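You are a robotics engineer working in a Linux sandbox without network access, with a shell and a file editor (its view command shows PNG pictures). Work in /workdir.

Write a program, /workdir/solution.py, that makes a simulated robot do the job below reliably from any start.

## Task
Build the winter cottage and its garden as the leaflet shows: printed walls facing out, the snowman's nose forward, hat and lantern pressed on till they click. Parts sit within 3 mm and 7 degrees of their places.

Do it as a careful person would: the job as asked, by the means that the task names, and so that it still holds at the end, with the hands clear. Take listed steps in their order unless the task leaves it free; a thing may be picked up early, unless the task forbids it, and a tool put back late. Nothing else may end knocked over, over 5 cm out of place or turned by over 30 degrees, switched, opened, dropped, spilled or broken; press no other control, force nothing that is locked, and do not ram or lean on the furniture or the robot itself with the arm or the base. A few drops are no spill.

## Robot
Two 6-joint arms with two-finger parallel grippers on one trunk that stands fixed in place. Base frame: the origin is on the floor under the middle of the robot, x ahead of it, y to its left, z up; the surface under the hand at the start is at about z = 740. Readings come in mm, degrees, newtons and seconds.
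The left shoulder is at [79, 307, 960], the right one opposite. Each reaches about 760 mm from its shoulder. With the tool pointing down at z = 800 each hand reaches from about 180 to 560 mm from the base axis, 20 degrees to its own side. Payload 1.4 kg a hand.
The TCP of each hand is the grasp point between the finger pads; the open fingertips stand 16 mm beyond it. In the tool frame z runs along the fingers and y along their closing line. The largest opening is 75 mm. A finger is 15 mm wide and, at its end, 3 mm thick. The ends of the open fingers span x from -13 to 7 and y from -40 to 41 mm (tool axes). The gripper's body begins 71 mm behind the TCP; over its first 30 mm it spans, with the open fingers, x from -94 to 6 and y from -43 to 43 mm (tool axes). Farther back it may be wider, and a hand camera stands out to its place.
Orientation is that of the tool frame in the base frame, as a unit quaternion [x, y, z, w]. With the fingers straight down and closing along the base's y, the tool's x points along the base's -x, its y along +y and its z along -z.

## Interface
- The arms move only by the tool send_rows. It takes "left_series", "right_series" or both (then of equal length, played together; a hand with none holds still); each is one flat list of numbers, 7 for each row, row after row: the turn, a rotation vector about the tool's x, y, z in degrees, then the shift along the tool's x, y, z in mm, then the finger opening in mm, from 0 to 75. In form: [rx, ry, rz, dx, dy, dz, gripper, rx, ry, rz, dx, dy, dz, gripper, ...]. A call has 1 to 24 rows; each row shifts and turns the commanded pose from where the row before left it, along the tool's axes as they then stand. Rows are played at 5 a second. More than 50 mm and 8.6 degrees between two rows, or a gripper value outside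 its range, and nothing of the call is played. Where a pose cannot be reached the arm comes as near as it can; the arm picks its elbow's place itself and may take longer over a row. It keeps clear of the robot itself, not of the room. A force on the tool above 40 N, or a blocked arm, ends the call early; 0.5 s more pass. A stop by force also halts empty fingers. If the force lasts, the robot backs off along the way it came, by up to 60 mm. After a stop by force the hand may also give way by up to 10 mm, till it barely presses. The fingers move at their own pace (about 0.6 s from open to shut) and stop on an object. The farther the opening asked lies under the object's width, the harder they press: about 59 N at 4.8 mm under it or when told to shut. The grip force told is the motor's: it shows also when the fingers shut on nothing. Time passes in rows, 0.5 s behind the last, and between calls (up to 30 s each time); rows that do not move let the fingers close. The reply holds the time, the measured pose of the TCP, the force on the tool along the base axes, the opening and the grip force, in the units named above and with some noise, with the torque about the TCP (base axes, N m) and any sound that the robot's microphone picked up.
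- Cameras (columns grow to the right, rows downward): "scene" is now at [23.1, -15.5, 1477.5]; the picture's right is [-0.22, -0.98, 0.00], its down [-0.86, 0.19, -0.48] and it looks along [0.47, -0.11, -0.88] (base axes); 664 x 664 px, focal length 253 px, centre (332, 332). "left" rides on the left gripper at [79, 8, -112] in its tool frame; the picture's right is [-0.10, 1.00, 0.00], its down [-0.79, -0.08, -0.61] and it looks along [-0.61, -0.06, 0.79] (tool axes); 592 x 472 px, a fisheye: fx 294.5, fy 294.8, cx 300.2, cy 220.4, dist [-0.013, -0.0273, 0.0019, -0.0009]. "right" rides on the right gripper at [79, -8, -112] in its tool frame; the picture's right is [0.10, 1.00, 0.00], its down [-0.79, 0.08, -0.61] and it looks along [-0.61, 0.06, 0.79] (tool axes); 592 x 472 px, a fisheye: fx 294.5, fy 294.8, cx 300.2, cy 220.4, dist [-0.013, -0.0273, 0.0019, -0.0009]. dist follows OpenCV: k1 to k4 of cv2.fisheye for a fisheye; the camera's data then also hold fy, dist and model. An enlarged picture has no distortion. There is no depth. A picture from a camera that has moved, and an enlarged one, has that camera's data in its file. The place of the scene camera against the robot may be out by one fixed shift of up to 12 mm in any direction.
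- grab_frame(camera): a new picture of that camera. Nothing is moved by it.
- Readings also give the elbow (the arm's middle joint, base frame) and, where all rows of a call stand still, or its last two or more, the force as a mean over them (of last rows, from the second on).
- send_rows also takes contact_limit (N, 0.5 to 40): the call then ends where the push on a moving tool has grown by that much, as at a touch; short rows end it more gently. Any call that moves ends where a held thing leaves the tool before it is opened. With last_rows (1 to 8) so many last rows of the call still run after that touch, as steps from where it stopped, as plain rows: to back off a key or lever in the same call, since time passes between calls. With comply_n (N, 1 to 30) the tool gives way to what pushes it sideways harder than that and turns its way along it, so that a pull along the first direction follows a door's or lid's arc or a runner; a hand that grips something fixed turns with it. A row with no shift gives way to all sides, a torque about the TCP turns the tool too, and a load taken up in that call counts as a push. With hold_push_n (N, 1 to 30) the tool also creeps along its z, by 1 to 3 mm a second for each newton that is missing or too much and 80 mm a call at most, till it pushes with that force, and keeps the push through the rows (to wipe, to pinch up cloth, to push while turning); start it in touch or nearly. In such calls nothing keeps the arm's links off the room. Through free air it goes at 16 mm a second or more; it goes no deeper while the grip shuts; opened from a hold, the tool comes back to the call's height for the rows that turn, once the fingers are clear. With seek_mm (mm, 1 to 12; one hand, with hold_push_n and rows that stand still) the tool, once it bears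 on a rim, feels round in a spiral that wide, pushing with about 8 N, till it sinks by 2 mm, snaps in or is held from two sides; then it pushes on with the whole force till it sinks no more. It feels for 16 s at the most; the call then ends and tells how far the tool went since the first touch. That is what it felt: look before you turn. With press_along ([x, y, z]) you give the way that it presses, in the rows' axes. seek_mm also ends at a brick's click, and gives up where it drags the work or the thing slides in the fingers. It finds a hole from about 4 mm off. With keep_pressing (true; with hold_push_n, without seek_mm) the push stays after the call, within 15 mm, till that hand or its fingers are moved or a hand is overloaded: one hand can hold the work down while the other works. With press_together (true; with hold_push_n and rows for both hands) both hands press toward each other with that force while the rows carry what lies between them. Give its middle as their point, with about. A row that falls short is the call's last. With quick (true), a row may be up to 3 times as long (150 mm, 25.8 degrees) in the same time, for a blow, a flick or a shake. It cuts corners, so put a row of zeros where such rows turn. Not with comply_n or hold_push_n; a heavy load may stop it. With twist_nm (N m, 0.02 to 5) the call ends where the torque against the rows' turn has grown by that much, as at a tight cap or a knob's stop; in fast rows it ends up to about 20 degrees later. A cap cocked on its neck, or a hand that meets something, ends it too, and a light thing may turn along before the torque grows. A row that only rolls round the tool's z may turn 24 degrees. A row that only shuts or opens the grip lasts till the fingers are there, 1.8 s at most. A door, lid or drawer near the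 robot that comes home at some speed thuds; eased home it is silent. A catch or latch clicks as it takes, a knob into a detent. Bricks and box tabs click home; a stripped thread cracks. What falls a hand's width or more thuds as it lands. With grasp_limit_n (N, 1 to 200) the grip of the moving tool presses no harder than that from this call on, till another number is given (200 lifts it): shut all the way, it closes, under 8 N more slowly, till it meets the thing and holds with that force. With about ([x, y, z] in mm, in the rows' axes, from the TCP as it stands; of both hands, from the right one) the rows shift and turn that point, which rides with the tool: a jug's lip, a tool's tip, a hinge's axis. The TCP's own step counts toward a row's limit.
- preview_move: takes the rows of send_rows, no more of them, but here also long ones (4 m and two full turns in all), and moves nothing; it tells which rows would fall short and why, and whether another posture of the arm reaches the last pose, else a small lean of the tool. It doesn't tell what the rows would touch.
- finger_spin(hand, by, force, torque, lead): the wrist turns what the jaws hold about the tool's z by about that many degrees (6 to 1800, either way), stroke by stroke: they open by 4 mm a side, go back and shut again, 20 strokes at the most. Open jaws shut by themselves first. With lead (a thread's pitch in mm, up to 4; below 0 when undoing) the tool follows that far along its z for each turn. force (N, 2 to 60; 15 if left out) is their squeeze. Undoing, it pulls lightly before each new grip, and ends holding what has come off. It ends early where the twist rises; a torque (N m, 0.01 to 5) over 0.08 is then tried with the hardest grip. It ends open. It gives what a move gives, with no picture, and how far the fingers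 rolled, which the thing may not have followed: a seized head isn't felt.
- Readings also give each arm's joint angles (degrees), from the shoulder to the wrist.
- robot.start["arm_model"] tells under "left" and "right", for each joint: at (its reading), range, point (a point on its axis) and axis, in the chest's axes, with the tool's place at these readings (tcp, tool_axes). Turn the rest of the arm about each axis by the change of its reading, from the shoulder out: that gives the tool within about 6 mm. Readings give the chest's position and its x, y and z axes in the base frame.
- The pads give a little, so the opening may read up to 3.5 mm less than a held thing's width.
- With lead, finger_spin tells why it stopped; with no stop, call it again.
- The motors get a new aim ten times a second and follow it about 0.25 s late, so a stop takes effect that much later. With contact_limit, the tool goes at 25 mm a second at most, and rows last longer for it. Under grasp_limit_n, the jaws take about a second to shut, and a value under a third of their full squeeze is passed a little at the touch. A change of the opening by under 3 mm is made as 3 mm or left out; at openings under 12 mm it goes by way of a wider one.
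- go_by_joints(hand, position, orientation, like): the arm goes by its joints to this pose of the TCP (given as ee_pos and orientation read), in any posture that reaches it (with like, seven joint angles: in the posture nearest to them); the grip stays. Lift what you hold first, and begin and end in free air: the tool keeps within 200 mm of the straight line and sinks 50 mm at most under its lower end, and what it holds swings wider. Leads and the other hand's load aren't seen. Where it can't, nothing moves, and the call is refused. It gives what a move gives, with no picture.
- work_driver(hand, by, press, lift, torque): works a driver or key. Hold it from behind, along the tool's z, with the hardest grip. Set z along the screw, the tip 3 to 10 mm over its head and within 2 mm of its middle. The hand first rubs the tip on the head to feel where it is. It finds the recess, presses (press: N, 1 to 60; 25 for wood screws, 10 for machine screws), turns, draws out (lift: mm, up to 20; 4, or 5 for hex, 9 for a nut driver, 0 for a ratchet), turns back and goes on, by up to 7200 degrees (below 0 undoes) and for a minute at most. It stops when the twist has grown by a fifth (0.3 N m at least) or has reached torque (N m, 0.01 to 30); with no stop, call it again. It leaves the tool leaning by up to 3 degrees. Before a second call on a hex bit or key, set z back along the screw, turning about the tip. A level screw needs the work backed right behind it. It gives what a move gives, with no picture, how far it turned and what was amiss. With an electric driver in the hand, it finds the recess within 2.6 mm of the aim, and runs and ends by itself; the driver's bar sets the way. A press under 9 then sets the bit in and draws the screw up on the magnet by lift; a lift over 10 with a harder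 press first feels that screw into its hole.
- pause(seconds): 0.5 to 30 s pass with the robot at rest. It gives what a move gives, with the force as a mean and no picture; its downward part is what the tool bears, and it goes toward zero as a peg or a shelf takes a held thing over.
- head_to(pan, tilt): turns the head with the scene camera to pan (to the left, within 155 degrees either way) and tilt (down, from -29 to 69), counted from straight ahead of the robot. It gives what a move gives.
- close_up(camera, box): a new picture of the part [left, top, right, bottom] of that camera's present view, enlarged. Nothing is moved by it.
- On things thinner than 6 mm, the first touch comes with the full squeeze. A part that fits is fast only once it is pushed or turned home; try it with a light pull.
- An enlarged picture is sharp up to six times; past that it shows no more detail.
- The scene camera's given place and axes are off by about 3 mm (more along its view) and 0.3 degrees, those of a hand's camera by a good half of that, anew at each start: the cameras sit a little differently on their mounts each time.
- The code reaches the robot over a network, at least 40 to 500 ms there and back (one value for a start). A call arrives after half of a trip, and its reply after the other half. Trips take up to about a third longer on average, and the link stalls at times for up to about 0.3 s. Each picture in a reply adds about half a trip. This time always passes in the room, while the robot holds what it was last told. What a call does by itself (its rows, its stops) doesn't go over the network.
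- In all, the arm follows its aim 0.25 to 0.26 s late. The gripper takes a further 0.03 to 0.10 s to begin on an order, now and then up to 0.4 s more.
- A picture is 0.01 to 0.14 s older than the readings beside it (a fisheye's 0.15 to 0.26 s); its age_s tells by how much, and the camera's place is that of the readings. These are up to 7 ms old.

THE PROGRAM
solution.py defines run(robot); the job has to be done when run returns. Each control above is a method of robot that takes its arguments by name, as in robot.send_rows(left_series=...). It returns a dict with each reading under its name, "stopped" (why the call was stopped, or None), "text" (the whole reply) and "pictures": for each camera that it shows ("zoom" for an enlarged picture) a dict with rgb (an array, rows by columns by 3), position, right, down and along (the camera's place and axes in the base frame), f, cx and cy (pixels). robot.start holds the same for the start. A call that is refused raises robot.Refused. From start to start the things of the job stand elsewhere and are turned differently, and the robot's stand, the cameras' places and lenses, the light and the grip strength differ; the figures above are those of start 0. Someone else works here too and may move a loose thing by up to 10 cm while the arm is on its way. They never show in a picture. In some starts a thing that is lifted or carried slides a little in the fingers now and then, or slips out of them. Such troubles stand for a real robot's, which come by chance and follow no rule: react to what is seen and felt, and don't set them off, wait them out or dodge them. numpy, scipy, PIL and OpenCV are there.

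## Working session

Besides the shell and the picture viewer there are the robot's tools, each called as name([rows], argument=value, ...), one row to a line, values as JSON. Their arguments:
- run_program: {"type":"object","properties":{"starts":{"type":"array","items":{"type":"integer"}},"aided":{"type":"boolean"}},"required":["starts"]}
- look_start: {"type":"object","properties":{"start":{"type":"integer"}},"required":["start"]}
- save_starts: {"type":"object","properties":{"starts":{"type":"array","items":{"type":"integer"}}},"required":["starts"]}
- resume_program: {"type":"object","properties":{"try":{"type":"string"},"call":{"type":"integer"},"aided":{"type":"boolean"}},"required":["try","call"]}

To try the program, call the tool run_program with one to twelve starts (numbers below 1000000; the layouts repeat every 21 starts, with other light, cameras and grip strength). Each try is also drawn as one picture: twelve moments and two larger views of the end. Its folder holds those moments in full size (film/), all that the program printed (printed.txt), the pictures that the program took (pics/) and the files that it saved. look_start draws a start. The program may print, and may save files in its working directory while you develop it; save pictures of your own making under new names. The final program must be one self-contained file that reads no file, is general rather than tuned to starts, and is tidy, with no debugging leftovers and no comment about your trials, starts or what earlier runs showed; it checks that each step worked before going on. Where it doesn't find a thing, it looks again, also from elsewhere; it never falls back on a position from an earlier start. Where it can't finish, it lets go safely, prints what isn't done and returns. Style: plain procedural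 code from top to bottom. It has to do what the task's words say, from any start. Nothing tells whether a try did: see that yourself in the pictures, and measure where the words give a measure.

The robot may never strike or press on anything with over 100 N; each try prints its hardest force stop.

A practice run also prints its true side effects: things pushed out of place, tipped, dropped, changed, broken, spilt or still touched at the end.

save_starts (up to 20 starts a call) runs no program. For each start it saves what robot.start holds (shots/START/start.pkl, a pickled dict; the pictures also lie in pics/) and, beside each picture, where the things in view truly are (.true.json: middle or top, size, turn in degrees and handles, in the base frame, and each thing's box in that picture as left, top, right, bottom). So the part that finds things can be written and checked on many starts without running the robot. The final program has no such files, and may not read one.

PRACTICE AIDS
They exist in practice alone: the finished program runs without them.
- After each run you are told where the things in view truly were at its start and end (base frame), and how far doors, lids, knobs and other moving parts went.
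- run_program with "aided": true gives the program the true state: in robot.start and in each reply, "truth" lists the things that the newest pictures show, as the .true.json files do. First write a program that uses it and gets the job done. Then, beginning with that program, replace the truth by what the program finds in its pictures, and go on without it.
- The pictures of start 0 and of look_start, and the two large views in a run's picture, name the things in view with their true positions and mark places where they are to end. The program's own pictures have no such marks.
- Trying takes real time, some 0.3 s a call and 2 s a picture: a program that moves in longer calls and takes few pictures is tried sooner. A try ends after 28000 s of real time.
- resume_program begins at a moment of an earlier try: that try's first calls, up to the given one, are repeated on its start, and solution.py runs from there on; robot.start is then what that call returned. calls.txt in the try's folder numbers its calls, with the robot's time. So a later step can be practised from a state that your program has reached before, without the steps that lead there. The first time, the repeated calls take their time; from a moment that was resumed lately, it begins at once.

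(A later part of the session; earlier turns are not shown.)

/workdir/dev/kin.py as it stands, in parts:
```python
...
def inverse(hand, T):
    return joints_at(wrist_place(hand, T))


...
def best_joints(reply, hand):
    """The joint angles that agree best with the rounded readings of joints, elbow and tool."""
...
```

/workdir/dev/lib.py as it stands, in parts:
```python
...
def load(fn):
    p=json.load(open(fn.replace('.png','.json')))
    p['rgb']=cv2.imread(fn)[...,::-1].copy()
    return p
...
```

```bash
cd /workdir/dev; cat base_exp.py | head -40; python3 - <<'E'
from lib import *
for run in ['008_start13','008_start55']:
    L=pickle.load(open('/workdir/runs/%s/log.pkl'%run,'rb'))
    h='right'
    prev=None
    for tag,r,c in L:
        if 'right_ee_pos' not in r or tag=='pic': continue
        q=best_joints(r,h);a=inverse(h,c[h])
        if prev is not None and (run=='008_start13' or 'dither' in tag): print('%-9s'%tag,' '.join('%5.2f'%v for v in a-q),' | ',' '.join('%5.2f'%v for v in q-prev))
        prev=q
E
```

```text
import pickle, time
DOWN = np.diag([-1.0, 1, -1])
def rows_to(A, B, w, n=None):
    d = inv(A) @ B
    rv = rotvec(d[:3, :3])
    if n is None:
        n = int(max(1, np.ceil(np.linalg.norm(d[:3, 3]) / 45), np.ceil(np.degrees(np.linalg.norm(rv)) / 8)))
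    out = []; P = A
    for k in range(1, n + 1):
        Q = A @ pose(rot(rv * k / n), d[:3, 3] * k / n)
        s = inv(P) @ Q
        out += [float(v) for v in np.degrees(rotvec(s[:3, :3]))] + [float(v) for v in s[:3, 3]] + [w]
        P = Q
    return out
def proj(p,X):
    d=np.array(X,float)-p['position']
    return np.array([p['cx']+p['f']*(d@p['right'])/(d@p['along']),p['cy']+p['f']*(d@p['down'])/(d@p['along'])])
def project(p,X):
    d=np.array(X,float)-p['position']
    x,y,z=d@p['right'],d@p['down'],d@p['along']
    if p.get('model')=='fisheye':
        r=np.hypot(x,y);t=np.arctan2(r,z);k=p['dist']
        s=t*(1+k[0]*t**2+k[1]*t**4+k[2]*t**6+k[3]*t**8)/np.maximum(r,1e-9)
    else: s=1/z
    return np.stack([p['cx']+p['f']*x*s,p['cy']+p.get('fy',p['f'])*y*s],-1)
class X:
    def __init__(s,robot):
        s.robot=robot;s.cmd={h:read_pose(robot.start,h) for h in SIDE};s.w={h:75 for h in SIDE};s.log=[];s.last=robot.start
    def keep(s,tag,r):
        r2=dict(r);r2['pictures']={k:{a:b for a,b in v.items() if a!='rgb'} for k,v in r['pictures'].items()}
        s.log.append((tag,r2,{h:s.cmd[h].copy() for h in SIDE}))
        if 't' in r: s.last=r
        return r
    def go(s,h,B,n=None,w=None,tag='go',**k):
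        if w is not None: s.w[h]=w
        rows=rows_to(s.cmd[h],B,s.w[h],n)
        s.cmd[h]=B
        for i in range(0,len(rows),7*24):
            r=s.keep(tag,s.robot.send_rows(**{h+'_series':rows[i:i+7*24]},**k))
        if r['stopped']: print(tag,'stopped',r['stopped'])
go         0.04  0.03 -0.03  0.05  0.03  0.01  |   0.01  0.00 -0.00 -0.00 -0.01  0.00
go        -0.20  0.89 -1.11 -0.04  0.04  0.39  |  -0.19 14.20 -20.81 -7.80 -0.21 16.90
go        -0.25  0.54  0.67 -0.30  0.05  0.29  |   0.05  5.35 20.30 -26.83 -0.01  0.11
stair0.15 -0.12  0.41  0.80 -0.46  0.20  0.14  |   0.02 -0.02  0.02  0.01 -0.00 -0.00
stair0.15 -0.02  0.26  0.94 -0.62  0.33 -0.01  |   0.05 -0.00  0.01  0.01  0.01 -0.00
stair0.15 -0.04  0.13  0.20 -0.09  0.47 -0.15  |   0.16 -0.02  0.90 -0.68  0.01 -0.01
stair0.15  0.16 -0.02  0.34 -0.23  0.65 -0.31  |  -0.05 -0.00  0.00 -0.00 -0.03  0.01
stair0.15  0.18 -0.11  0.23 -0.04  0.70 -0.26  |   0.13 -0.06  0.27 -0.34  0.09 -0.19
stair0.15  0.32 -0.30  0.39 -0.20  0.86 -0.31  |   0.01  0.04 -0.02  0.01 -0.01 -0.10
stair0.15  0.20 -0.38  0.52 -0.37  0.50 -0.46  |   0.27 -0.07  0.02  0.02  0.51 -0.00
stair0.15  0.31 -0.62  0.08 -0.00  0.72 -0.31  |   0.04  0.10  0.59 -0.52 -0.08 -0.30
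stair0.15  0.26 -0.71  0.19 -0.16  0.57 -0.35  |   0.20 -0.06  0.04  0.01  0.30 -0.10
stair0.15  0.26 -0.85  0.35 -0.32  0.74 -0.61  |   0.15 -0.01 -0.01  0.01 -0.02  0.10
stair0.15  0.36 -0.98  0.52 -0.46  0.67 -0.66  |   0.06 -0.02 -0.02 -0.01  0.21 -0.10
stair0.15  0.18 -1.11  0.60 -0.41  0.43 -0.51  |   0.32 -0.03  0.07 -0.20  0.39 -0.30
stair0.15  0.29 -1.23  0.74 -0.56  0.56 -0.65  |   0.04 -0.02  0.01  0.00  0.02 -0.00
stair0.15  0.37 -1.13  0.47 -0.32  0.64 -0.51  |   0.07 -0.25  0.41 -0.40  0.08 -0.30
stair0.15  0.13 -1.08  0.37 -0.22  0.48 -0.36  |   0.40 -0.21  0.26 -0.25  0.30 -0.30
stair0.15  0.16 -0.94  0.29 -0.18  0.54 -0.51  |   0.12 -0.28  0.23 -0.19  0.10 -0.00
stair0.15  0.16 -1.12  0.42 -0.34  0.67 -0.66  |   0.15  0.02  0.02  0.00  0.02 -0.00
stair0.15  0.09 -1.10  0.59 -0.49  0.44 -0.41  |   0.22 -0.17 -0.02  0.01  0.38 -0.40
stair0.15  0.03 -0.96  0.43 -0.34  0.39 -0.36  |  -0.09  0.01  0.01  0.00 -0.10  0.10
stair0.15 -0.15 -0.80  0.28 -0.20  0.15 -0.21  |   0.03 -0.02 -0.00  0.01  0.09  0.00
stair0.15 -0.08 -0.68  0.14 -0.04  0.19  0.04  |  -0.22  0.04 -0.01 -0.02 -0.19 -0.10
stair0.15 -0.27 -0.53 -0.01  0.10 -0.08 -0.11  |   0.04 -0.01  0.01  0.01  0.12  0.29
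stair0.15 -0.27 -0.39 -0.16  0.26 -0.01  0.04  |  -0.15  0.01 -0.00 -0.00 -0.22  0.01
stair0.15 -0.38 -0.22 -0.31  0.41 -0.17  0.29  |  -0.04 -0.02 -0.01  0.00  0.02 -0.10
stair0.15 -0.22 -0.04 -0.45  0.56 -0.23  0.34  |  -0.31 -0.03 -0.01 -0.01 -0.10  0.10
stair0.15 -0.33  0.07 -0.21  0.21 -0.36  0.49  |  -0.04  0.04 -0.39  0.50 -0.02  0.00
stair0.15 -0.28  0.18 -0.33  0.30 -0.51  0.35  |  -0.20  0.03 -0.03  0.05  0.00  0.29
stair0.15 -0.43  0.34 -0.46  0.46 -0.66  0.59  |   0.00 -0.01 -0.01 -0.01 -0.00 -0.10
stair0.15 -0.32  0.51 -0.38  0.14 -0.59  0.44  |  -0.26 -0.02 -0.23  0.48 -0.22  0.31
stair0.15 -0.46  0.62 -0.51  0.28 -0.74  0.59  |  -0.01  0.04 -0.02  0.01  0.00 -0.00
stair0.15 -0.52  0.61 -0.29  0.03 -0.79  0.34  |  -0.09  0.16 -0.37  0.40 -0.10  0.40
stair0.15 -0.37  0.56 -0.22  0.10 -0.78  0.19  |  -0.29  0.20 -0.22  0.08 -0.17  0.30
stair0.15 -0.31  0.71 -0.36  0.25 -0.74  0.35  |  -0.21  0.00 -0.01 -0.01 -0.19 -0.00
stair0.15 -0.38  0.86 -0.51  0.41 -0.68  0.49  |  -0.09  0.00 -0.00 -0.01 -0.21  0.00
stair0.15 -0.37  0.82 -0.60  0.52 -0.81  0.24  |  -0.16  0.19 -0.06  0.05 -0.01  0.40
stair0.15 -0.40  0.95 -0.78  0.66 -0.77  0.40  |  -0.11  0.02  0.03  0.01 -0.19 -0.00
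stair0.4  -0.18  0.49 -0.33  0.18 -0.27 -0.00  |   0.18  0.06 -0.04  0.08 -0.10  0.00
stair0.4   0.18  0.14  0.05 -0.11  0.14 -0.31  |   0.04 -0.05  0.02 -0.11 -0.01 -0.10
stair0.4   0.34 -0.22  0.47 -0.50  0.45 -0.51  |   0.24 -0.03 -0.02 -0.01  0.09 -0.20
stair0.4   0.28 -0.56  0.47 -0.40  0.54 -0.71  |   0.47 -0.06  0.41 -0.50  0.31 -0.20
stair0.4   0.29 -0.93  0.75 -0.72  0.73 -0.61  |   0.39 -0.03  0.11 -0.08  0.21 -0.50
stair0.4   0.29 -1.21  0.66 -0.63  0.53 -0.50  |   0.40 -0.12  0.49 -0.49  0.60 -0.50
stair0.4   0.19 -0.94  0.31 -0.27  0.44 -0.50  |   0.50 -0.67  0.75 -0.76  0.49 -0.40
stair0.4   0.27 -1.10  0.61 -0.49  0.43 -0.41  |   0.32 -0.24  0.11 -0.18  0.40 -0.49
stair0.4  -0.09 -0.76  0.18 -0.20  0.22 -0.11  |  -0.04  0.06  0.03  0.11 -0.19  0.10
stair0.4  -0.21 -0.33 -0.27  0.25 -0.17  0.20  |  -0.28 -0.03  0.05 -0.05 -0.01  0.10
stair0.4  -0.44  0.09 -0.02 -0.10 -0.55  0.29  |  -0.17 -0.01 -0.65  0.75 -0.02  0.31
stair0.4  -0.30  0.41 -0.41  0.18 -0.47  0.49  |  -0.55  0.08 -0.01  0.11 -0.48  0.19
stair0.4  -0.40  0.57 -0.32  0.20 -0.67  0.49  |  -0.30  0.24 -0.49  0.39 -0.20  0.40
stair0.4  -0.49  0.78 -0.49  0.42 -0.78  0.40  |  -0.30  0.19 -0.23  0.18 -0.29  0.49
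stair0.4  -0.31  0.69 -0.53  0.49 -0.57  0.49  |  -0.58  0.49 -0.36  0.34 -0.60  0.31
stair0.4  -0.29  0.60 -0.26  0.26 -0.67  0.50  |  -0.41  0.49 -0.67  0.62 -0.30  0.40
rand1      0.19  0.28 -0.05 -0.74 -0.01  0.41  |   0.30 -0.01 -0.03 -0.42  0.10  0.20
wait       0.19  0.26 -0.04 -0.72 -0.02  0.41  |  -0.00  0.02 -0.01 -0.02  0.00  0.00
rand4     -0.37 -0.20  0.28  0.15 -0.63  0.34  |  -0.94 -0.07  0.40 -0.11 -0.19  1.40
rand1      0.05 -0.69 -0.14  0.85 -0.14  0.14  |   0.33 -0.03 -0.03  0.79 -0.11  0.00
rand4      0.19 -0.28 -0.01  0.10 -0.32 -0.25  |   0.05  0.10  0.65 -0.05 -0.13 -0.10
rand1     -0.40 -0.84  0.04  0.37  0.24 -0.59  |  -0.37 -0.08  0.01  0.79  0.53 -0.51
rand4     -0.32  0.88 -0.14  0.47 -0.50 -0.26  |  -0.02  0.28 -0.01  0.21 -1.44 -0.29
rand1      0.36  0.54 -0.48 -0.48  0.54 -0.37  |   0.78  1.23 -0.18 -1.21  0.81 -0.70
rand4      0.05 -1.09 -0.52 -0.31 -0.48  0.16  |  -0.01 -0.92 -0.91 -0.89 -0.49  0.10
rand1      0.21  0.50  0.03  0.52  0.05 -0.22  |   0.27  0.05  0.94  0.18  0.31 -0.30
wait       0.12  0.48  0.01  0.51  0.19 -0.22  |   0.09  0.01  0.02  0.01 -0.14  0.01
rand4     -0.08 -1.23 -0.36  0.05  0.45  0.46  |  -0.21 -0.10 -1.20  0.70  0.10  0.10
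rand1     -0.45 -0.90 -0.71 -0.07 -0.42  0.32  |  -1.04 -0.06  0.02 -0.21 -0.18  0.50
rand4      0.16  0.10 -0.63  0.06 -0.54 -0.51  |   0.78  0.07 -0.82  0.40 -0.19 -0.50
rand1      0.21 -0.17  0.12  0.32 -0.49  0.49  |   0.61 -0.09  0.03  0.81 -0.31  0.80
rand4     -0.31  0.81  0.53 -0.48  0.02  0.21  |  -0.29  0.08  0.41 -0.81  0.30  0.90
rand1     -0.43  0.11 -1.18  0.25  0.46 -0.25  |  -0.47  0.02 -0.11 -0.18  1.29 -1.50
rand4      0.17 -0.68 -0.09  0.60  0.15  0.38  |   0.88 -0.08  1.90 -0.01 -0.19  0.40
rand1     -0.33 -0.65 -0.92  0.05  0.01  0.11  |  -1.59 -0.18 -0.20 -0.11  0.10  0.20
wait      -0.25 -0.70 -0.82  0.03  0.03  0.11  |  -0.08  0.05 -0.09  0.02 -0.02  0.00
rand4     -0.31  0.95 -0.86  0.83 -0.28  0.13  |  -0.06  1.02 -0.04  0.36 -0.48 -0.00
rand1     -0.14 -0.64 -0.44  0.03 -0.54 -0.30  |   0.02 -0.05 -1.85  0.62 -0.50 -1.00
rand4      0.20  0.33 -0.01  0.43  0.64 -0.34  |   1.58  0.06  1.48 -0.02  0.81 -0.30
rand1     -0.35 -1.25  0.14 -0.06 -0.14 -0.31  |  -1.05 -0.93  0.10 -0.09 -0.22  0.00
rand4     -0.29 -0.23 -0.79  0.51 -0.32 -0.34  |  -0.23  0.13 -0.07  0.13 -0.69 -0.01
rand1     -0.40 -0.33 -0.92  0.40 -0.10 -0.16  |  -0.10 -0.01 -0.32  0.08  0.09  0.00
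rand4      0.21  0.43 -0.42  0.19  0.60  0.44  |   0.59  0.07 -1.60  0.01  0.40  1.90
dither0   -0.14 -0.01 -0.49  0.60 -0.07  0.02  |   0.24  0.64  1.54 -0.98 -0.80 -1.29
dither1   -0.06 -0.17 -0.49  0.24 -0.02 -0.22  |   0.37 -0.51  0.69 -0.62  0.40  0.79
dither0   -0.21  0.28 -0.11 -0.11 -0.10 -0.00  |  -1.12 -1.02 -1.26  0.47  0.91 -1.00
dither1   -0.25  0.17 -0.44  0.22 -0.07  0.05  |   0.33  0.84  1.17 -0.14 -1.01  1.10
dither0   -0.32  0.19 -0.53  0.43 -0.01 -0.05  |  -0.04 -0.49 -0.35  0.14  0.21 -0.30
dither1   -0.25  0.11 -0.51  0.21 -0.17 -0.15  |  -0.09  0.42 -0.18  0.37  0.19 -0.61
dither0   -0.30  0.08 -0.47  0.54  0.07 -0.06  |   0.03 -0.03  0.04 -0.32 -0.40  0.80
dither1   -0.26  0.25 -0.32  0.21 -0.22 -0.24  |   0.70  0.38 -0.26  0.77  0.90  0.60
dither0   -0.31  0.11 -0.34 -0.15 -0.28 -0.07  |   0.38  0.81  1.37 -0.65 -0.59 -1.20
dither1   -0.17  0.08 -0.56  0.09 -0.13 -0.23  |   0.32 -0.66  0.91 -1.22  0.30  0.70
dither0   -0.21  0.02 -0.42  0.21 -0.10 -0.00  |  -1.23 -0.50 -1.02 -0.00  0.81 -1.00
dither1   -0.33  0.05 -0.42  0.26 -0.07 -0.25  |   0.41  0.70  0.84  0.13 -1.00  1.40
dither0   -0.40  0.03 -0.23 -0.08 -0.11 -0.25  |  -0.04 -0.45 -0.63  0.69  0.31 -0.40
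dither1   -0.23  0.16 -0.71  0.27  0.11  0.05  |  -0.20  0.21  0.31 -0.20 -0.19 -1.00
dither0   -0.28  0.20 -0.82  0.56 -0.04 -0.16  |   0.03 -0.10  0.21 -0.28 -0.01  1.10
dither1   -0.22  0.29 -0.63  0.24 -0.14 -0.24  |   0.69  0.45 -0.31  0.76  0.70  0.50
```

```bash
cd /workdir/runs; cat > /workdir/dev/log.sh <<'E'
#!/bin/bash
# log.sh run from to [pattern]
grep -v "\[{\|\] \[\]" /workdir/runs/$1/printed.txt | awk -v a=$2 -v b=$3 '{n=substr($1,2)+0; if(n>=a&&n<=b)print}' | cut -c1-170 | sed 's/  */ /g; s/steer to/st/; s/surprise/su/; s/share/sh/; s/\[ /[/g; s/ \]/]/g; s/^\[\([0-9]*\) [0-9]*s\]/\1/; s/ sd \[.*//' | grep -E "${4:-.}"
E
chmod +x /workdir/dev/log.sh; L=/workdir/dev/log.sh; $L 013_start15 142 170; grep -h "snowman head'" 013_start15/printed.txt | cut -c1-160; echo; $L 013_start11 39 166 | grep -v "miss\|fit base"
```

```text
142 fit base sh 0.97 n 432 su 1.0 d [0.5 0.1 0.9] [0.1 -0.2 0.]
142 fit snowman body sh 0.83 n 109 col 0.38 su 0.4 d [0.1 -0.1 0.] [0. -0. 0.]
142 fit held snowman head sh 0.56 n 57 col 0.54 su 0.4 d [-0. 0.2 -0.2] [-0.6 -0.4 0.]
143 st [0. 0. 27.5 0.] off [-0.4 0.3 26.1] [-0.9, 0.3, 1.5] 20.0
144 st [0. 0. 16. 0.] off [1.3 -3.1 22.] [1.9, -0.3, 4.0] 20.0
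145 st [0. 0. 32. 0.] off [-0.6 1.5 28.1] [4.3, 1.0, -1.2] 20.0
147 fit base sh 0.96 n 424 su 0.7 d [-0.4 -0.4 -0.] [-0. 0. -0.1]
147 fit snowman body sh 0.82 n 102 col 0.34 su 0.2 d [-0.1 -0. 0.] [0. 0. 0.]
147 fit held snowman head sh 0.55 n 57 col 0.52 su 0.5 d [0.3 0.2 -0.5] [-0.3 0. 0.]
148 st [0. 0. 27.5 0.] off [0.4 -0.1 25.7] [-0.8, 0.5, 0.5] 20.0
149 st [0. 0. 16. 0.] off [1.5 -3.1 23.] [3.8, 3.0, 6.6] 20.0
150 st [0. 0. 32. 0.] off [-1. 1.5 29.6] [4.2, 1.5, -1.0] 20.0
152 fit base sh 0.96 n 427 su 0.4 d [0.2 0.2 0.2] [0. -0. -0.]
152 fit snowman body sh 0.80 n 105 col 0.17 su 0.2 d [0. -0.1 0.] [0. 0. 0.]
152 fit held snowman head sh 0.54 n 57 col 0.53 su 0.3 d [-0.3 0.2 -0.2] [-0.4 -0.2 -0.]
153 st [0. 0. 27.5 0.] off [-0.8 2.3 27.2] [-2.3, -1.3, 0.7] 20.0
154 st [0. 0. 27.5 0.] off [-1.2 1.9 26.8] [-4.1, -0.8, 0.2] 20.0
155 st [0. 0. 27.5 0.] off [0.3 1. 27.2] [-5.3, -2.9, -0.2] 20.0
156 st [0. 0. 27.5 0.] off [1.2 0. 27.1] [-2.4, -1.3, 0.5] 20.0
157 st [0. 0. 16. 0.] off [0.5 -2.9 23.2] [3.9, 3.1, 6.3] 20.0
158 st [0. 0. 32. 0.] off [-2.2 4. 29.2] [6.8, 2.0, -2.8] 20.0
160 fit base sh 0.93 n 416 su 2.1 d [0.4 1. 1.2] [0.1 -0.2 0.1]
160 fit snowman body sh 0.81 n 101 col 0.14 su 3.1 d [-0.4 -1.5 -0.] [0.1 0. 0.]
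160 fit held snowman head sh 0.54 n 57 col 0.53 su 0.3 d [0.1 -0. -0.3] [-0.5 0.1 0.]
161 st [0. 0. 27.5 0.] off [-1. 1.5 26.3] [-3.6, -0.6, -0.5] 20.0
162 st [0. 0. 27.5 0.] off [-0.2 0.6 26.7] [-9.6, -5.0, 0.2] 20.0
163 st [0. 0. 27.5 0.] off [-1.5 0.2 25.3] [-5.0, -2.7, -0.4] 20.0
164 st [0. 0. 27.5 0.] off [-0.4 1.1 27.1] [1.1, 0.8, -1.7] 20.0
165 st [0. 0. 16. 0.] off [-0.2 0.5 16.9] [-1.3, 0.3, 2.1] 20.0
166 st [0. 0. -3. 0.] off [2.9 -8.4 14.6] [1.1, -0.5, 8.0] 20.0
170 fit snowman head sh 0.25 n 57 col 0.13 su 1.4 d [0.6 -0.1 -2.8] [0.2 0.7 0.1]
170 plan snowman head right goal 3.4 [27. 49. 75. 53. 86. -46.]
[51 114s] [{'name': 'snowman body', 'centre': [453.0, -114.0, 803.0], 'yaw': 79.0, 'tilt': 1, 'foot_top_z': [772.0, 835.0]}, {'name': 'snowman head', 'centre': 
[61 130s] [{'name': 'snowman body', 'centre': [453.0, -114.0, 780.0], 'yaw': 80.0, 'tilt': 0, 'foot_top_z': [748.0, 811.0]}, {'name': 'snowman head', 'centre': 
[129 262s] [{'name': 'snowman body', 'centre': [453.0, -114.0, 780.0], 'yaw': 80.0, 'tilt': 0, 'foot_top_z': [748.0, 811.0]}, {'name': 'snowman head', 'centre':
[170 316s] [{'name': 'snowman body', 'centre': [459.0, -113.0, 781.0], 'yaw': 80.0, 'tilt': 14, 'foot_top_z': [746.0, 817.0]}, {'name': 'snowman head', 'centre'

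40 CHECKPOINT snowman body cpu 10
40 plan snowman body right goal 1.6 [-2. 61. 62. 33. 89. -2.]
42 near snowman body 0.74 [3. 0. 0.]
43 fit snowman body sh 0.71 n 188 col 0.74 su 1.0 d [-1.1 -0.7 0.4] [-0. -0.1 -0.]
48 gripped snowman body 27.5 22.0
52 fit held snowman body sh 0.68 n 179 col 0.16 su 1.5 d [1.2 -0. 0.5] [1. -2.7 0.]
53 st [0. 0. 13.5 0.] off [-3.8 -1.7 10.3] [-2.5, 0.5, 1.9] 27.5
54 st [0. 0. 13.5 0.] off [-2.8 0. 11.5] [-4.5, -1.7, 0.6] 27.5
55 st [0. 0. 13.5 0.] off [-2.6 -0.4 11.6] [-3.4, -1.7, 0.7] 27.5
56 st [0. 0. 13.5 0.] off [-0.9 0.2 12.4] [-0.8, -1.1, 1.7] 27.5
57 st [0. 0. 2. 0.] off [-1.4 -0.8 9.4] [-1.5, -0.3, 7.2] 27.5
58 st [0. 0. 13.5 0.] off [-0.7 -0.3 13.3] [-0.7, -1.2, -2.6] 27.5
59 st [0. 0. 2. 0.] off [0.4 0.6 9.1] [1.0, 0.0, 4.5] 27.5
60 st [1.3 0. 13. -4.] off [0.4 -1.6 12.] [6.7, 2.6, -2.0] 27.5
61 st [0.9 -6.7 7. -4.] off [2.2 -2. 6.7] [4.4, 2.9, -1.6] 27.5
62 st [-0. 0. -2. 0.] off [1.5 0.6 1.6] [-5.3, -1.5, 2.9] 27.5
66 fit snowman body sh 0.70 n 153 col 0.61 su 1.5 d [0.1 -0.9 1.1] [0.3 -0.5 -0.]
66 RESULT snowman body True
67 CHECKPOINT lamp post cpu 11
67 plan lamp post right goal 1.9 [-13. 64. 54. 36. 89. -3.]
69 near lamp post 0.61 [9. -6. 0.]
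70 fit lamp post sh 0.59 n 213 col 0.66 su 2.5 d [-3.5 1.1 -2.1] [-0.1 0.4 0.]
73 gripped lamp post 9.9 33.5
77 fit held lamp post sh 0.73 n 117 col 0.29 su 1.6 d [-0.1 -0. 1.9] [-0.3 0.5 -0.]
78 st [0. 0. 13.5 0.] off [-0.6 -0. 12.2] [-1.6, 0.2, 2.6] 9.9
79 st [0. 0. 2. 0.] off [1. -0.5 7.9] [-1.8, -1.2, 5.8] 9.9
80 st [0. 0. 13.5 0.] off [-0.5 1.2 12.8] [-0.4, 0.1, -3.0] 9.9
81 st [0. 0. 13.5 0.] off [-0.4 0.3 12.5] [-3.0, -2.2, 0.6] 9.9
82 st [0. 0. 2. 0.] off [0.5 -1.3 0.9] [-1.0, 0.1, 1.4] 9.9
83 st [0. 0. -3. 0.] off [1. 0.2 -0.1] [-0.9, -1.2, 4.2] 9.9
87 fit lamp post sh 0.59 n 177 col 0.68 su 1.9 d [0.5 -1. 1.4] [0.3 -0.3 -0.]
87 RESULT lamp post True
88 CHECKPOINT lantern cpu 12
88 plan lantern left goal 7.7 [44. 51. 101. 26. 53. 93.]
93 near lantern 0.6 [0. 0. 0.]
94 fit lantern sh 0.58 n 73 col 0.64 su 0.7 d [-0.8 -0.4 -0.2] [0. 0. -0.4]
98 gripped lantern 16.0 32.8
102 fit lamp post sh 0.49 n 73 col 0.00 su 1.1 d [-0. 0.5 -0.] [-0.2 0. 0.]
102 fit held lantern sh 0.64 n 44 col 0.68 su 0.7 d [0.7 0.3 -0.1] [0.8 0.2 0.]
103 st [0. 0. 9. 0.] off [1.2 -0.4 10.8] [3.3, -4.0, 0.9] 16.0
104 st [0. 0. 9. 0.] off [0.4 -0.5 9.1] [0.3, 0.3, 1.4] 16.0
105 st [0. 0. 9. 0.] off [0.7 0.1 9.2] [-1.9, 1.9, 2.1] 16.0
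106 st [0. 0. 9. 0.] off [-0.1 -0.4 9.1] [3.3, -2.5, -1.3] 16.0
107 st [0. 0. -2.5 0.] off [0.8 -0.3 -0.3] [-0.1, -0.3, 2.3] 16.0
108 st [0 0 -1 0] off [1.5 0.7 0.1] [2.8, -2.8, 0.9] 16.0
109 TEXT heard: snap
109 st [0 0 -1 0] off [1. -0.2 -1.4] [-4.1, 3.9, 1.1] 16.0
110 st [0 0 -1 0] off [-10.5 -0.2 -7.5] [-2.1, 0.5, 0.9] 14.7
110 clicked False
114 fit lantern sh 0.50 n 77 col 0.85 su 0.4 d [-0.1 -0.1 0.1] [0.5 0.3 -0.]
114 RESULT lantern True
115 CHECKPOINT snowman head cpu 13
115 plan snowman head right goal 2.8 [-8. 28. 125. 25. 85. -65.]
120 near snowman head 0.65 [-3. 0. 0.]
121 fit snowman head sh 0.62 n 85 col 0.72 su 0.5 d [-0.1 0.6 -0.2] [0. -0. -0.5]
124 gripped snowman head 20.2 22.1
129 fit snowman body sh 0.77 n 127 col 0.58 su 0.5 d [-0.2 0.1 0.] [0. -0.1 0.]
129 fit held snowman head sh 0.60 n 69 col 0.47 su 1.8 d [-0.5 2. -1.2] [-0.3 0.7 0.4]
130 st [0. 0. 27.5 0.] off [0.7 -2.2 22.] [2.1, 0.3, 0.6] 20.2
131 st [0. 0. 27.5 0.] off [0.1 -0.9 24.8] [1.4, 0.1, -2.1] 20.2
132 st [0. 0. 27.5 0.] off [0.4 -0.1 27.4] [5.8, 1.3, -2.8] 20.2
133 st [0. 0. 16. 0.] off [1.2 1.9 20.5] [0.5, 0.6, 4.0] 20.2
134 st [0. 0. 27.5 0.] off [0.9 -0.6 27.2] [-1.7, 0.4, -2.4] 20.2
135 st [0. 0. 27.5 0.] off [0.3 0.6 27.4] [3.4, 0.6, -2.7] 20.2
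136 st [0. 0. 27.5 0.] off [0.9 0.8 26.5] [2.0, 0.2, -1.6] 20.2
137 st [0. 0. 27.5 0.] off [-0.1 -1.5 26.] [5.3, 1.2, 0.6] 20.2
138 st [0. 0. 16. 0.] off [0.2 -0.7 15.5] [-0.8, -0.5, 1.4] 20.2
139 st [0. 0. -3. 0.] off [0.9 1.4 0.4] [-0.2, 0.1, 4.5] 20.2
143 fit snowman head sh 0.33 n 69 col 0.27 su 2.7 d [0.8 0.7 1.3] [0.2 -0.4 -7.8]
143 plan snowman head right goal 3.1 [18. 44. 83. 49. 87. -33.]
146 fit snowman head sh 0.26 n 65 col 0.14 su 0.5 d [0.2 -0. 0.1] [-0.2 -0. -0.1]
154 search snowman head 0.16333584800882903 [666.53 10. 756.93] None
154 RESULT snowman head False
155 CHECKPOINT hat cpu 16
155 plan hat right goal 0.9 [-34. 29. 122. 19. 91. 6.]
157 near hat 0.67 [-3. -3. 0.]
158 fit hat sh 0.80 n 113 col 0.71 su 0.7 d [-0.4 1.1 -0.3] [0.1 0. 0.]
163 gripped hat 12.8 33.5
```

```bash
cd /workdir/runs; L=/workdir/dev/log.sh; $L 013_start9 39 330 | grep -v "miss\|fit base\|fit rack" | cut -c1-100 | head -150
```

```text
41 near tea light 0.67 [0. 3. 0.]
42 fit tea light sh 0.76 n 178 col 0.68 su 0.4 d [0.3 -0.3 -0.4] [-0. -0. -0.]
47 gripped tea light 34.3 16.6
51 fit held tea light sh 0.77 n 133 col 0.20 su 0.6 d [-0.7 0.3 0.3] [0.2 0.5 -0.]
52 st [0. 0. 7.5 0.] off [-1. 0.3 8.1] [-3.5, -1.2, 1.3] 34.3
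53 st [0. 0. 7.5 0.] off [0. 0.8 7.6] [-6.5, -3.9, 0.7] 34.3
54 st [0. 0. -3. 0.] off [1.1 0.4 -0.6] [-0.7, 1.1, 1.3] 34.3
58 fit tea light sh 0.73 n 131 col 0.28 su 0.7 d [0.3 0.3 0.7] [0.1 -0.1 0.]
58 RESULT tea light True
59 CHECKPOINT window gable cpu 10
59 plan window gable left base 20.3 [1. 60. 51. 69. 95. 94.]
64 fit window gable sh 0.69 n 270 col 0.00 su 0.6 d [-0.1 -0.1 0.] [0.1 -0.1 -0.1]
66 gripped window gable 2.3 33.5
71 fit held window gable sh 0.93 n 192 col 0.00 su 0.2 d [0. 0.1 0.] [0.1 -0.3 -0.1]
72 st [0. 0. 13.5 0.] off [5. -2.3 14.5] [-0.7, 0.4, 1.0] 2.3
73 st [0. 0. 13.5 0.] off [2. -0.7 14.] [4.6, -2.3, -1.4] 2.3
74 st [0. 0. 13.5 0.] off [1.1 0.4 12.7] [5.4, -4.5, -1.3] 2.3
75 st [0. 0. 13.5 0.] off [0.1 0.3 14.] [4.0, -1.8, -0.7] 2.3
76 st [0. 0. 2. 0.] off [-0.7 -0.4 7.1] [0.3, 0.8, 2.9] 2.3
77 st [0. 0. 13.5 0.] off [1.8 0.7 13.2] [-6.1, 2.7, 0.2] 2.3
78 st [0. 0. 13.5 0.] off [1.8 -1.4 12.8] [1.8, -0.5, -0.9] 2.3
79 st [0. 0. 13.5 0.] off [1.5 -0.4 12.8] [4.5, -2.6, -1.4] 2.3
80 st [0. 0. 13.5 0.] off [0.9 -1.2 14.] [1.0, 0.5, -0.9] 2.3
81 st [0. -0. 2. 0.] off [3.4 -0.5 11.3] [1.5, -1.5, 5.8] 2.3
82 st [1.3 0. 13. -4.] off [1.4 0.4 10.4] [6.4, -3.4, -0.6] 2.3
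83 st [0.9 -6.7 7. -4.] off [8.1 -1.3 9.5] [3.6, 0.0, 0.6] 2.3
84 st [-0. 0. -2. 0.] off [6.7 0.3 8.9] [-6.4, 4.2, 2.7] 2.3
85 st [0. 0. 13.5 0.] off [3.6 -1.7 11.1] [5.4, -3.1, -0.1] 2.3
86 st [0. 0. 13.5 0.] off [2.7 -2. 12.8] [6.0, -3.0, -0.9] 2.3
87 st [0. 0. 13.5 0.] off [1.8 -0.8 11.7] [6.7, -3.5, 0.4] 2.3
88 st [0. 0. 13.5 0.] off [0.4 -0.8 11.3] [6.8, -2.4, -0.4] 2.3
89 st [0. 0. 2. 0.] off [1.4 -0.4 9.2] [-1.0, -0.4, 3.8] 2.3
90 st [-1.3 0. 13. 4.] off [0.3 -1.2 14.] [-10.7, 5.9, -1.9] 2.3
91 st [-1.3 0. 13. 4.] off [2.4 -2.6 16.4] [-6.1, 3.6, 0.2] 2.3
92 st [-1.3 0. 13. 4.] off [2.9 -1.5 16.9] [-3.8, 1.7, -0.2] 2.3
93 st [-1.3 0. 13. 4.] off [0.8 -2.1 15.7] [-7.5, 3.8, 0.0] 2.3
94 st [-1.7 -6.7 7. 4.] off [6. -4.6 11.6] [4.1, -0.7, 1.5] 2.3
95 st [-0. 0. -2. 0.] off [6.3 -3.5 10.7] [12.3, -4.6, 3.0] 2.3
96 st [0. 0. 13.5 0.] off [1.1 0.6 11.1] [10.0, -5.4, -1.1] 2.3
97 st [0. 0. 13.5 0.] off [-2.4 1.6 11.8] [-2.6, 1.8, -1.8] 2.3
98 st [0. 0. 13.5 0.] off [-0.4 0.3 11.] [-4.4, 3.6, -0.4] 2.3
99 st [0. 0. 2. 0.] off [-0.9 -0. 2.6] [-1.7, 1.4, 1.4] 2.3
100 st [0. 0. -3. 0.] off [0.1 1.3 0.1] [-0.9, 0.8, 4.3] 2.3
104 fit window gable sh 0.82 n 260 col 0.00 su 2.4 d [0.4 1.3 1.6] [-0. 0.1 0.1]
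104 plan window gable left goal 7.7 [41. 31. 116. -9. 121. 30.]
107 fit window gable sh 0.87 n 286 col 0.00 su 0.6 d [0.1 -0.2 0.1] [0.1 0.1 -0.1]
111 gripped window gable 2.3 34.0
116 fit held window gable sh 0.83 n 215 col 0.00 su 2.4 d [-1.7 -0.3 0.2] [-1.1 0.9 -2.9]
117 st [0. 0. 13.5 0.] off [-2.2 -1.7 9.5] [-0.5, 2.3, 0.4] 2.3
118 st [0. 0. 13.5 0.] off [-0.3 -1.1 10.9] [0.4, -1.3, -1.2] 2.3
119 st [0. 0. 13.5 0.] off [0.9 -1. 9.8] [8.4, -3.8, -1.8] 2.3
120 st [0. 0. 13.5 0.] off [-1.1 -0.9 12.] [5.5, -3.1, -1.1] 2.3
121 st [0. 0. 2. 0.] off [2.7 2. 8.7] [4.3, -1.5, 3.2] 2.3
122 st [0. 0. 13.5 0.] off [0.1 2. 11.5] [8.4, -3.6, -0.2] 2.3
123 st [0. 0. 13.5 0.] off [1.2 0. 10.7] [-3.0, 1.7, -1.3] 2.3
124 st [0. 0. 13.5 0.] off [-1.2 -1.2 11.1] [7.3, -5.1, -1.1] 2.3
125 st [0. 0. 13.5 0.] off [1.1 -0.4 15.] [-2.7, 2.5, 0.5] 2.3
126 st [0. -0. 2. 0.] off [2.4 1.9 8.9] [1.2, -0.2, 3.8] 2.3
127 st [1.3 0. 13. -4.] off [1.8 2.6 12.1] [5.5, -2.7, -0.5] 2.3
128 st [1.3 0. 13. -4.] off [1.6 1.4 12.6] [12.7, -6.4, -0.2] 2.3
129 st [0.9 -6.7 7. -4.] off [2.7 0.5 12.6] [14.2, -7.6, -2.3] 2.3
130 st [-0. 0. -2. 0.] off [4.5 3.8 9.6] [-8.8, 5.8, 2.4] 2.3
131 st [0. 0. 13.5 0.] off [0.9 2. 13.8] [11.3, -5.3, -1.8] 2.3
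132 st [0. 0. 13.5 0.] off [0.5 1.2 12.2] [6.6, -3.2, -1.9] 2.3
133 st [0. 0. 13.5 0.] off [-0.4 1.1 11.9] [8.3, -5.0, -0.5] 2.3
134 st [0. 0. 13.5 0.] off [2.2 1.7 16.2] [3.0, -0.9, -0.9] 2.3
135 st [0. 0. 2. 0.] off [1.7 3.3 11.1] [8.3, -4.1, 0.7] 2.3
136 st [-1.3 0. 13. 4.] off [0.1 -0.2 13.2] [-0.8, 0.9, -0.8] 2.3
137 st [-1.7 -6.7 7. 4.] off [-2.7 -5.7 5.9] [14.1, -8.0, -1.2] 2.3
138 st [-0. 0. -2. 0.] off [5.4 5.8 9.3] [7.6, -4.3, 1.8] 2.3
139 st [0. 0. 13.5 0.] off [0.6 0.4 11.4] [15.5, -6.0, -2.0] 2.3
140 st [0. 0. 2. 0.] off [4.2 2.1 8.7] [5.0, -0.9, 4.2] 2.3
141 st [1.3 0. 13. -4.] off [3.2 4.1 11.6] [8.8, -3.9, -0.6] 2.3
142 st [1.3 0. 13. -4.] off [2. 1.8 11.8] [8.3, -4.5, -1.5] 2.3
143 st [0.9 -6.7 7. -4.] off [4.3 -1. 11.6] [10.5, -5.3, 0.3] 2.3
144 st [-0. 0. -2. 0.] off [5.2 3.8 8.9] [-15.3, 7.6, 2.0] 2.3
145 st [0. 0. 13.5 0.] off [0.6 3.4 13.5] [5.7, -3.4, -1.5] 2.3
146 st [0. 0. 13.5 0.] off [1.8 1.6 14.4] [12.4, -6.0, -1.1] 2.3
147 st [0. 0. 13.5 0.] off [-0.6 0.9 13.2] [-6.6, 2.2, -2.1] 2.3
148 st [0. 0. 13.5 0.] off [1. 0.7 14.5] [12.9, -5.7, -1.1] 2.3
149 st [0. 0. 2. 0.] off [3.8 3.5 9.2] [5.8, -2.7, 3.6] 2.3
150 st [-1.3 0. 13. 4.] off [1.5 1.8 15.9] [1.1, 0.0, -0.3] 2.3
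151 st [-1.3 0. 13. 4.] off [-0.1 0.5 12.9] [-10.2, 5.2, 0.0] 2.3
152 st [-1.7 -6.7 7. 4.] off [-2.7 -5.3 5.] [16.0, -8.1, -2.0] 2.3
153 st [-0. 0. -2. 0.] off [6.3 6.1 10.3] [1.6, -1.5, 1.7] 2.3
154 st [0. 0. 13.5 0.] off [2. 2. 11.9] [3.8, -3.4, -1.5] 2.3
155 st [0. 0. 13.5 0.] off [1.3 3.6 15.2] [-3.3, 1.4, -1.9] 2.3
156 st [0. 0. 13.5 0.] off [3.7 2.2 18.7] [13.9, -6.1, -0.1] 2.3
157 st [0. 0. 13.5 0.] off [1.8 1.6 16.7] [4.3, -3.2, -0.7] 2.3
158 st [0. 0. 2. 0.] off [4.2 3.6 9.1] [-8.3, 3.9, 1.4] 2.3
159 st [1.3 0. 13. -4.] off [2.5 1.9 12.1] [4.1, -2.4, -1.7] 2.3
160 st [1.3 0. 13. -4.] off [3.1 1.7 11.8] [8.2, -5.1, -0.7] 2.3
161 st [1.3 0. 13. -4.] off [2.7 1. 12.1] [8.1, -4.2, -1.3] 2.3
162 st [0.9 -6.7 7. -4.] off [4.9 -0.7 11.9] [11.8, -5.2, -0.7] 2.3
163 st [-0. 0. -2. 0.] off [6.1 3.3 9.9] [-8.3, 4.5, 1.1] 2.3
163 GAVE UP window gable
164 st [0. 0. 0. 0.] off [5.1 4.2 11.] [8.5, -3.9, 2.4] 2.3
167 plan window gable left goal 9.4 [27. 71. 40. 34. 43. -47.]
169 near window gable 0.0 [-9. -9. 0.]
178 search window gable 0.048917116969835334 [186.79 -313.48 741.55] None
178 RESULT window gable False
179 CHECKPOINT door gable cpu 14
179 plan door gable left goal 4.4 [-1. 48. 74. 56. 60. -88.]
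183 fit door gable sh 0.77 n 172 col 0.00 su 0.4 d [0.1 0.1 0.] [0.1 -0. 0.]
187 gripped door gable 2.3 33.7
191 fit held door gable sh 0.78 n 147 col 0.00 su 0.4 d [-0.2 -0.2 0.3] [-0.2 0.3 -0.1]
192 st [0. 0. 13.5 0.] off [-0.3 -0.4 9.8] [8.2, -5.5, -0.5] 2.3
193 st [0. 0. 2. 0.] off [1.5 2.1 8.3] [2.7, -1.4, 3.1] 2.3
194 st [0. 0. 13.5 0.] off [-0.5 -0.6 13.7] [-8.5, 7.5, -1.4] 2.3
195 st [0. 0. 2. 0.] off [0.7 1. 9.2] [3.0, -1.4, 4.8] 2.3
196 st [1.3 0. 13. -4.] off [0.8 1.6 12.1] [-1.2, 0.7, -0.3] 2.3
197 st [0.9 -6.7 7. -4.] off [4. 3.3 12.4] [8.8, -5.9, -0.2] 2.3
198 st [-0. 0. -2. 0.] off [3.2 4.5 9.4] [-6.9, 4.9, 2.6] 2.3
199 st [0. 0. 13.5 0.] off [3.4 2.9 15.9] [5.7, -3.2, 0.7] 2.3
200 st [0. 0. 13.5 0.] off [2.2 4.8 19.4] [7.7, -6.3, -0.6] 2.3
201 st [0. 0. 13.5 0.] off [0.3 -0. 11.3] [14.6, -9.4, -0.5] 2.3
202 st [0. 0. 2. 0.] off [1.1 1.2 9.5] [5.8, -3.8, 4.6] 2.3
203 st [-1.3 0. 13. 4.] off [-0.4 0.6 15.3] [-8.0, 7.7, -1.4] 2.3
204 st [-1.7 -6.7 7. 4.] off [0.2 -0.4 9.4] [15.2, -10.7, 0.0] 2.3
205 st [-0. 0. -2. 0.] off [5.5 3.3 10.7] [12.9, -9.3, 3.0] 2.3
206 st [0. 0. 13.5 0.] off [0.2 1.9 12.9] [4.1, -3.5, -2.0] 2.3
207 st [0. 0. 13.5 0.] off [0.2 1.1 12.7] [8.0, -4.8, -0.6] 2.3
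208 st [0. 0. 13.5 0.] off [1.2 0.1 13.] [4.0, -2.8, -0.7] 2.3
209 st [0. 0. 13.5 0.] off [-1.6 1. 12.4] [1.6, -1.5, -0.8] 2.3
210 st [0. 0. 2. 0.] off [0. 1.2 9.5] [2.4, -0.8, 4.9] 2.3
211 st [1.3 0. 13. -4.] off [-0.9 1.9 12.] [8.1, -5.6, 0.4] 2.3
212 st [1.3 0. 13. -4.] off [1.9 2.6 12.2] [7.6, -5.7, -0.3] 2.3
213 st [1.3 0. 13. -4.] off [1.5 1.6 11.8] [1.0, -0.9, 0.2] 2.3
214 st [0.9 -6.7 7. -4.] off [4.3 3.5 12.2] [8.4, -5.2, 0.4] 2.3
215 st [-0. 0. -2. 0.] off [2.6 3.1 8.9] [-12.7, 10.0, 1.5] 2.3
216 st [0. 0. 13.5 0.] off [0.4 2.2 11.6] [13.6, -10.8, 0.2] 2.3
217 st [0. 0. 13.5 0.] off [4.4 3.1 17.3] [1.0, -0.1, -0.5] 2.3
218 st [0. 0. 13.5 0.] off [-0.4 2.2 12.1] [-9.1, 5.5, -3.5] 2.3
219 st [0. 0. 13.5 0.] off [0.1 0.7 12.4] [6.4, -4.1, -0.7] 2.3
220 st [0. 0. 2. 0.] off [1.5 1. 9.3] [6.4, -3.2, 4.8] 2.3
221 st [-1.3 0. 13. 4.] off [2.1 3.1 17.1] [-6.1, 5.3, -0.3] 2.3
222 st [-1.3 0. 13. 4.] off [0.8 4.1 18.8] [-6.3, 6.1, -0.2] 2.3
223 st [-1.3 0. 13. 4.] off [0.2 2.5 14.8] [-11.5, 9.8, 0.7] 2.3
224 st [-1.3 0. 13. 4.] off [1.5 3.7 18.7] [-1.1, 1.9, 0.8] 2.3
225 st [-1.7 -6.7 7. 4.] off [-2. -1.3 6.7] [12.4, -10.3, 1.0] 2.3
226 st [-0. 0. -2. 0.] off [4.7 4.9 10.3] [4.8, -4.4, 2.6] 2.3
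227 st [0. 0. 13.5 0.] off [-0.1 4.5 16.9] [0.0, -0.6, -0.9] 2.3
228 st [0. 0. 13.5 0.] off [-0.2 1.4 12.] [4.1, -1.2, -1.1] 2.3
229 st [0. 0. 13.5 0.] off [1. 0.4 11.8] [3.7, -3.1, -0.8] 2.3
230 st [0. 0. 13.5 0.] off [-0.5 0. 16.3] [1.4, -2.0, -0.8] 2.3
231 st [-0. 0. 2. 0.] off [1.8 1.7 9.4] [4.5, -2.0, 4.9] 2.3
232 st [1.3 0. 13. -4.] off [0.4 1.9 12.1] [9.2, -7.3, 0.3] 2.3
233 st [1.3 0. 13. -4.] off [2.3 1.9 12.4] [7.1, -5.0, -1.0] 2.3
234 st [1.3 0. 13. -4.] off [2.1 1.8 12.6] [7.3, -6.8, 0.1] 2.3
235 st [0.9 -6.7 7. -4.] off [6. 3.3 12.7] [8.2, -6.7, 0.3] 2.3
```

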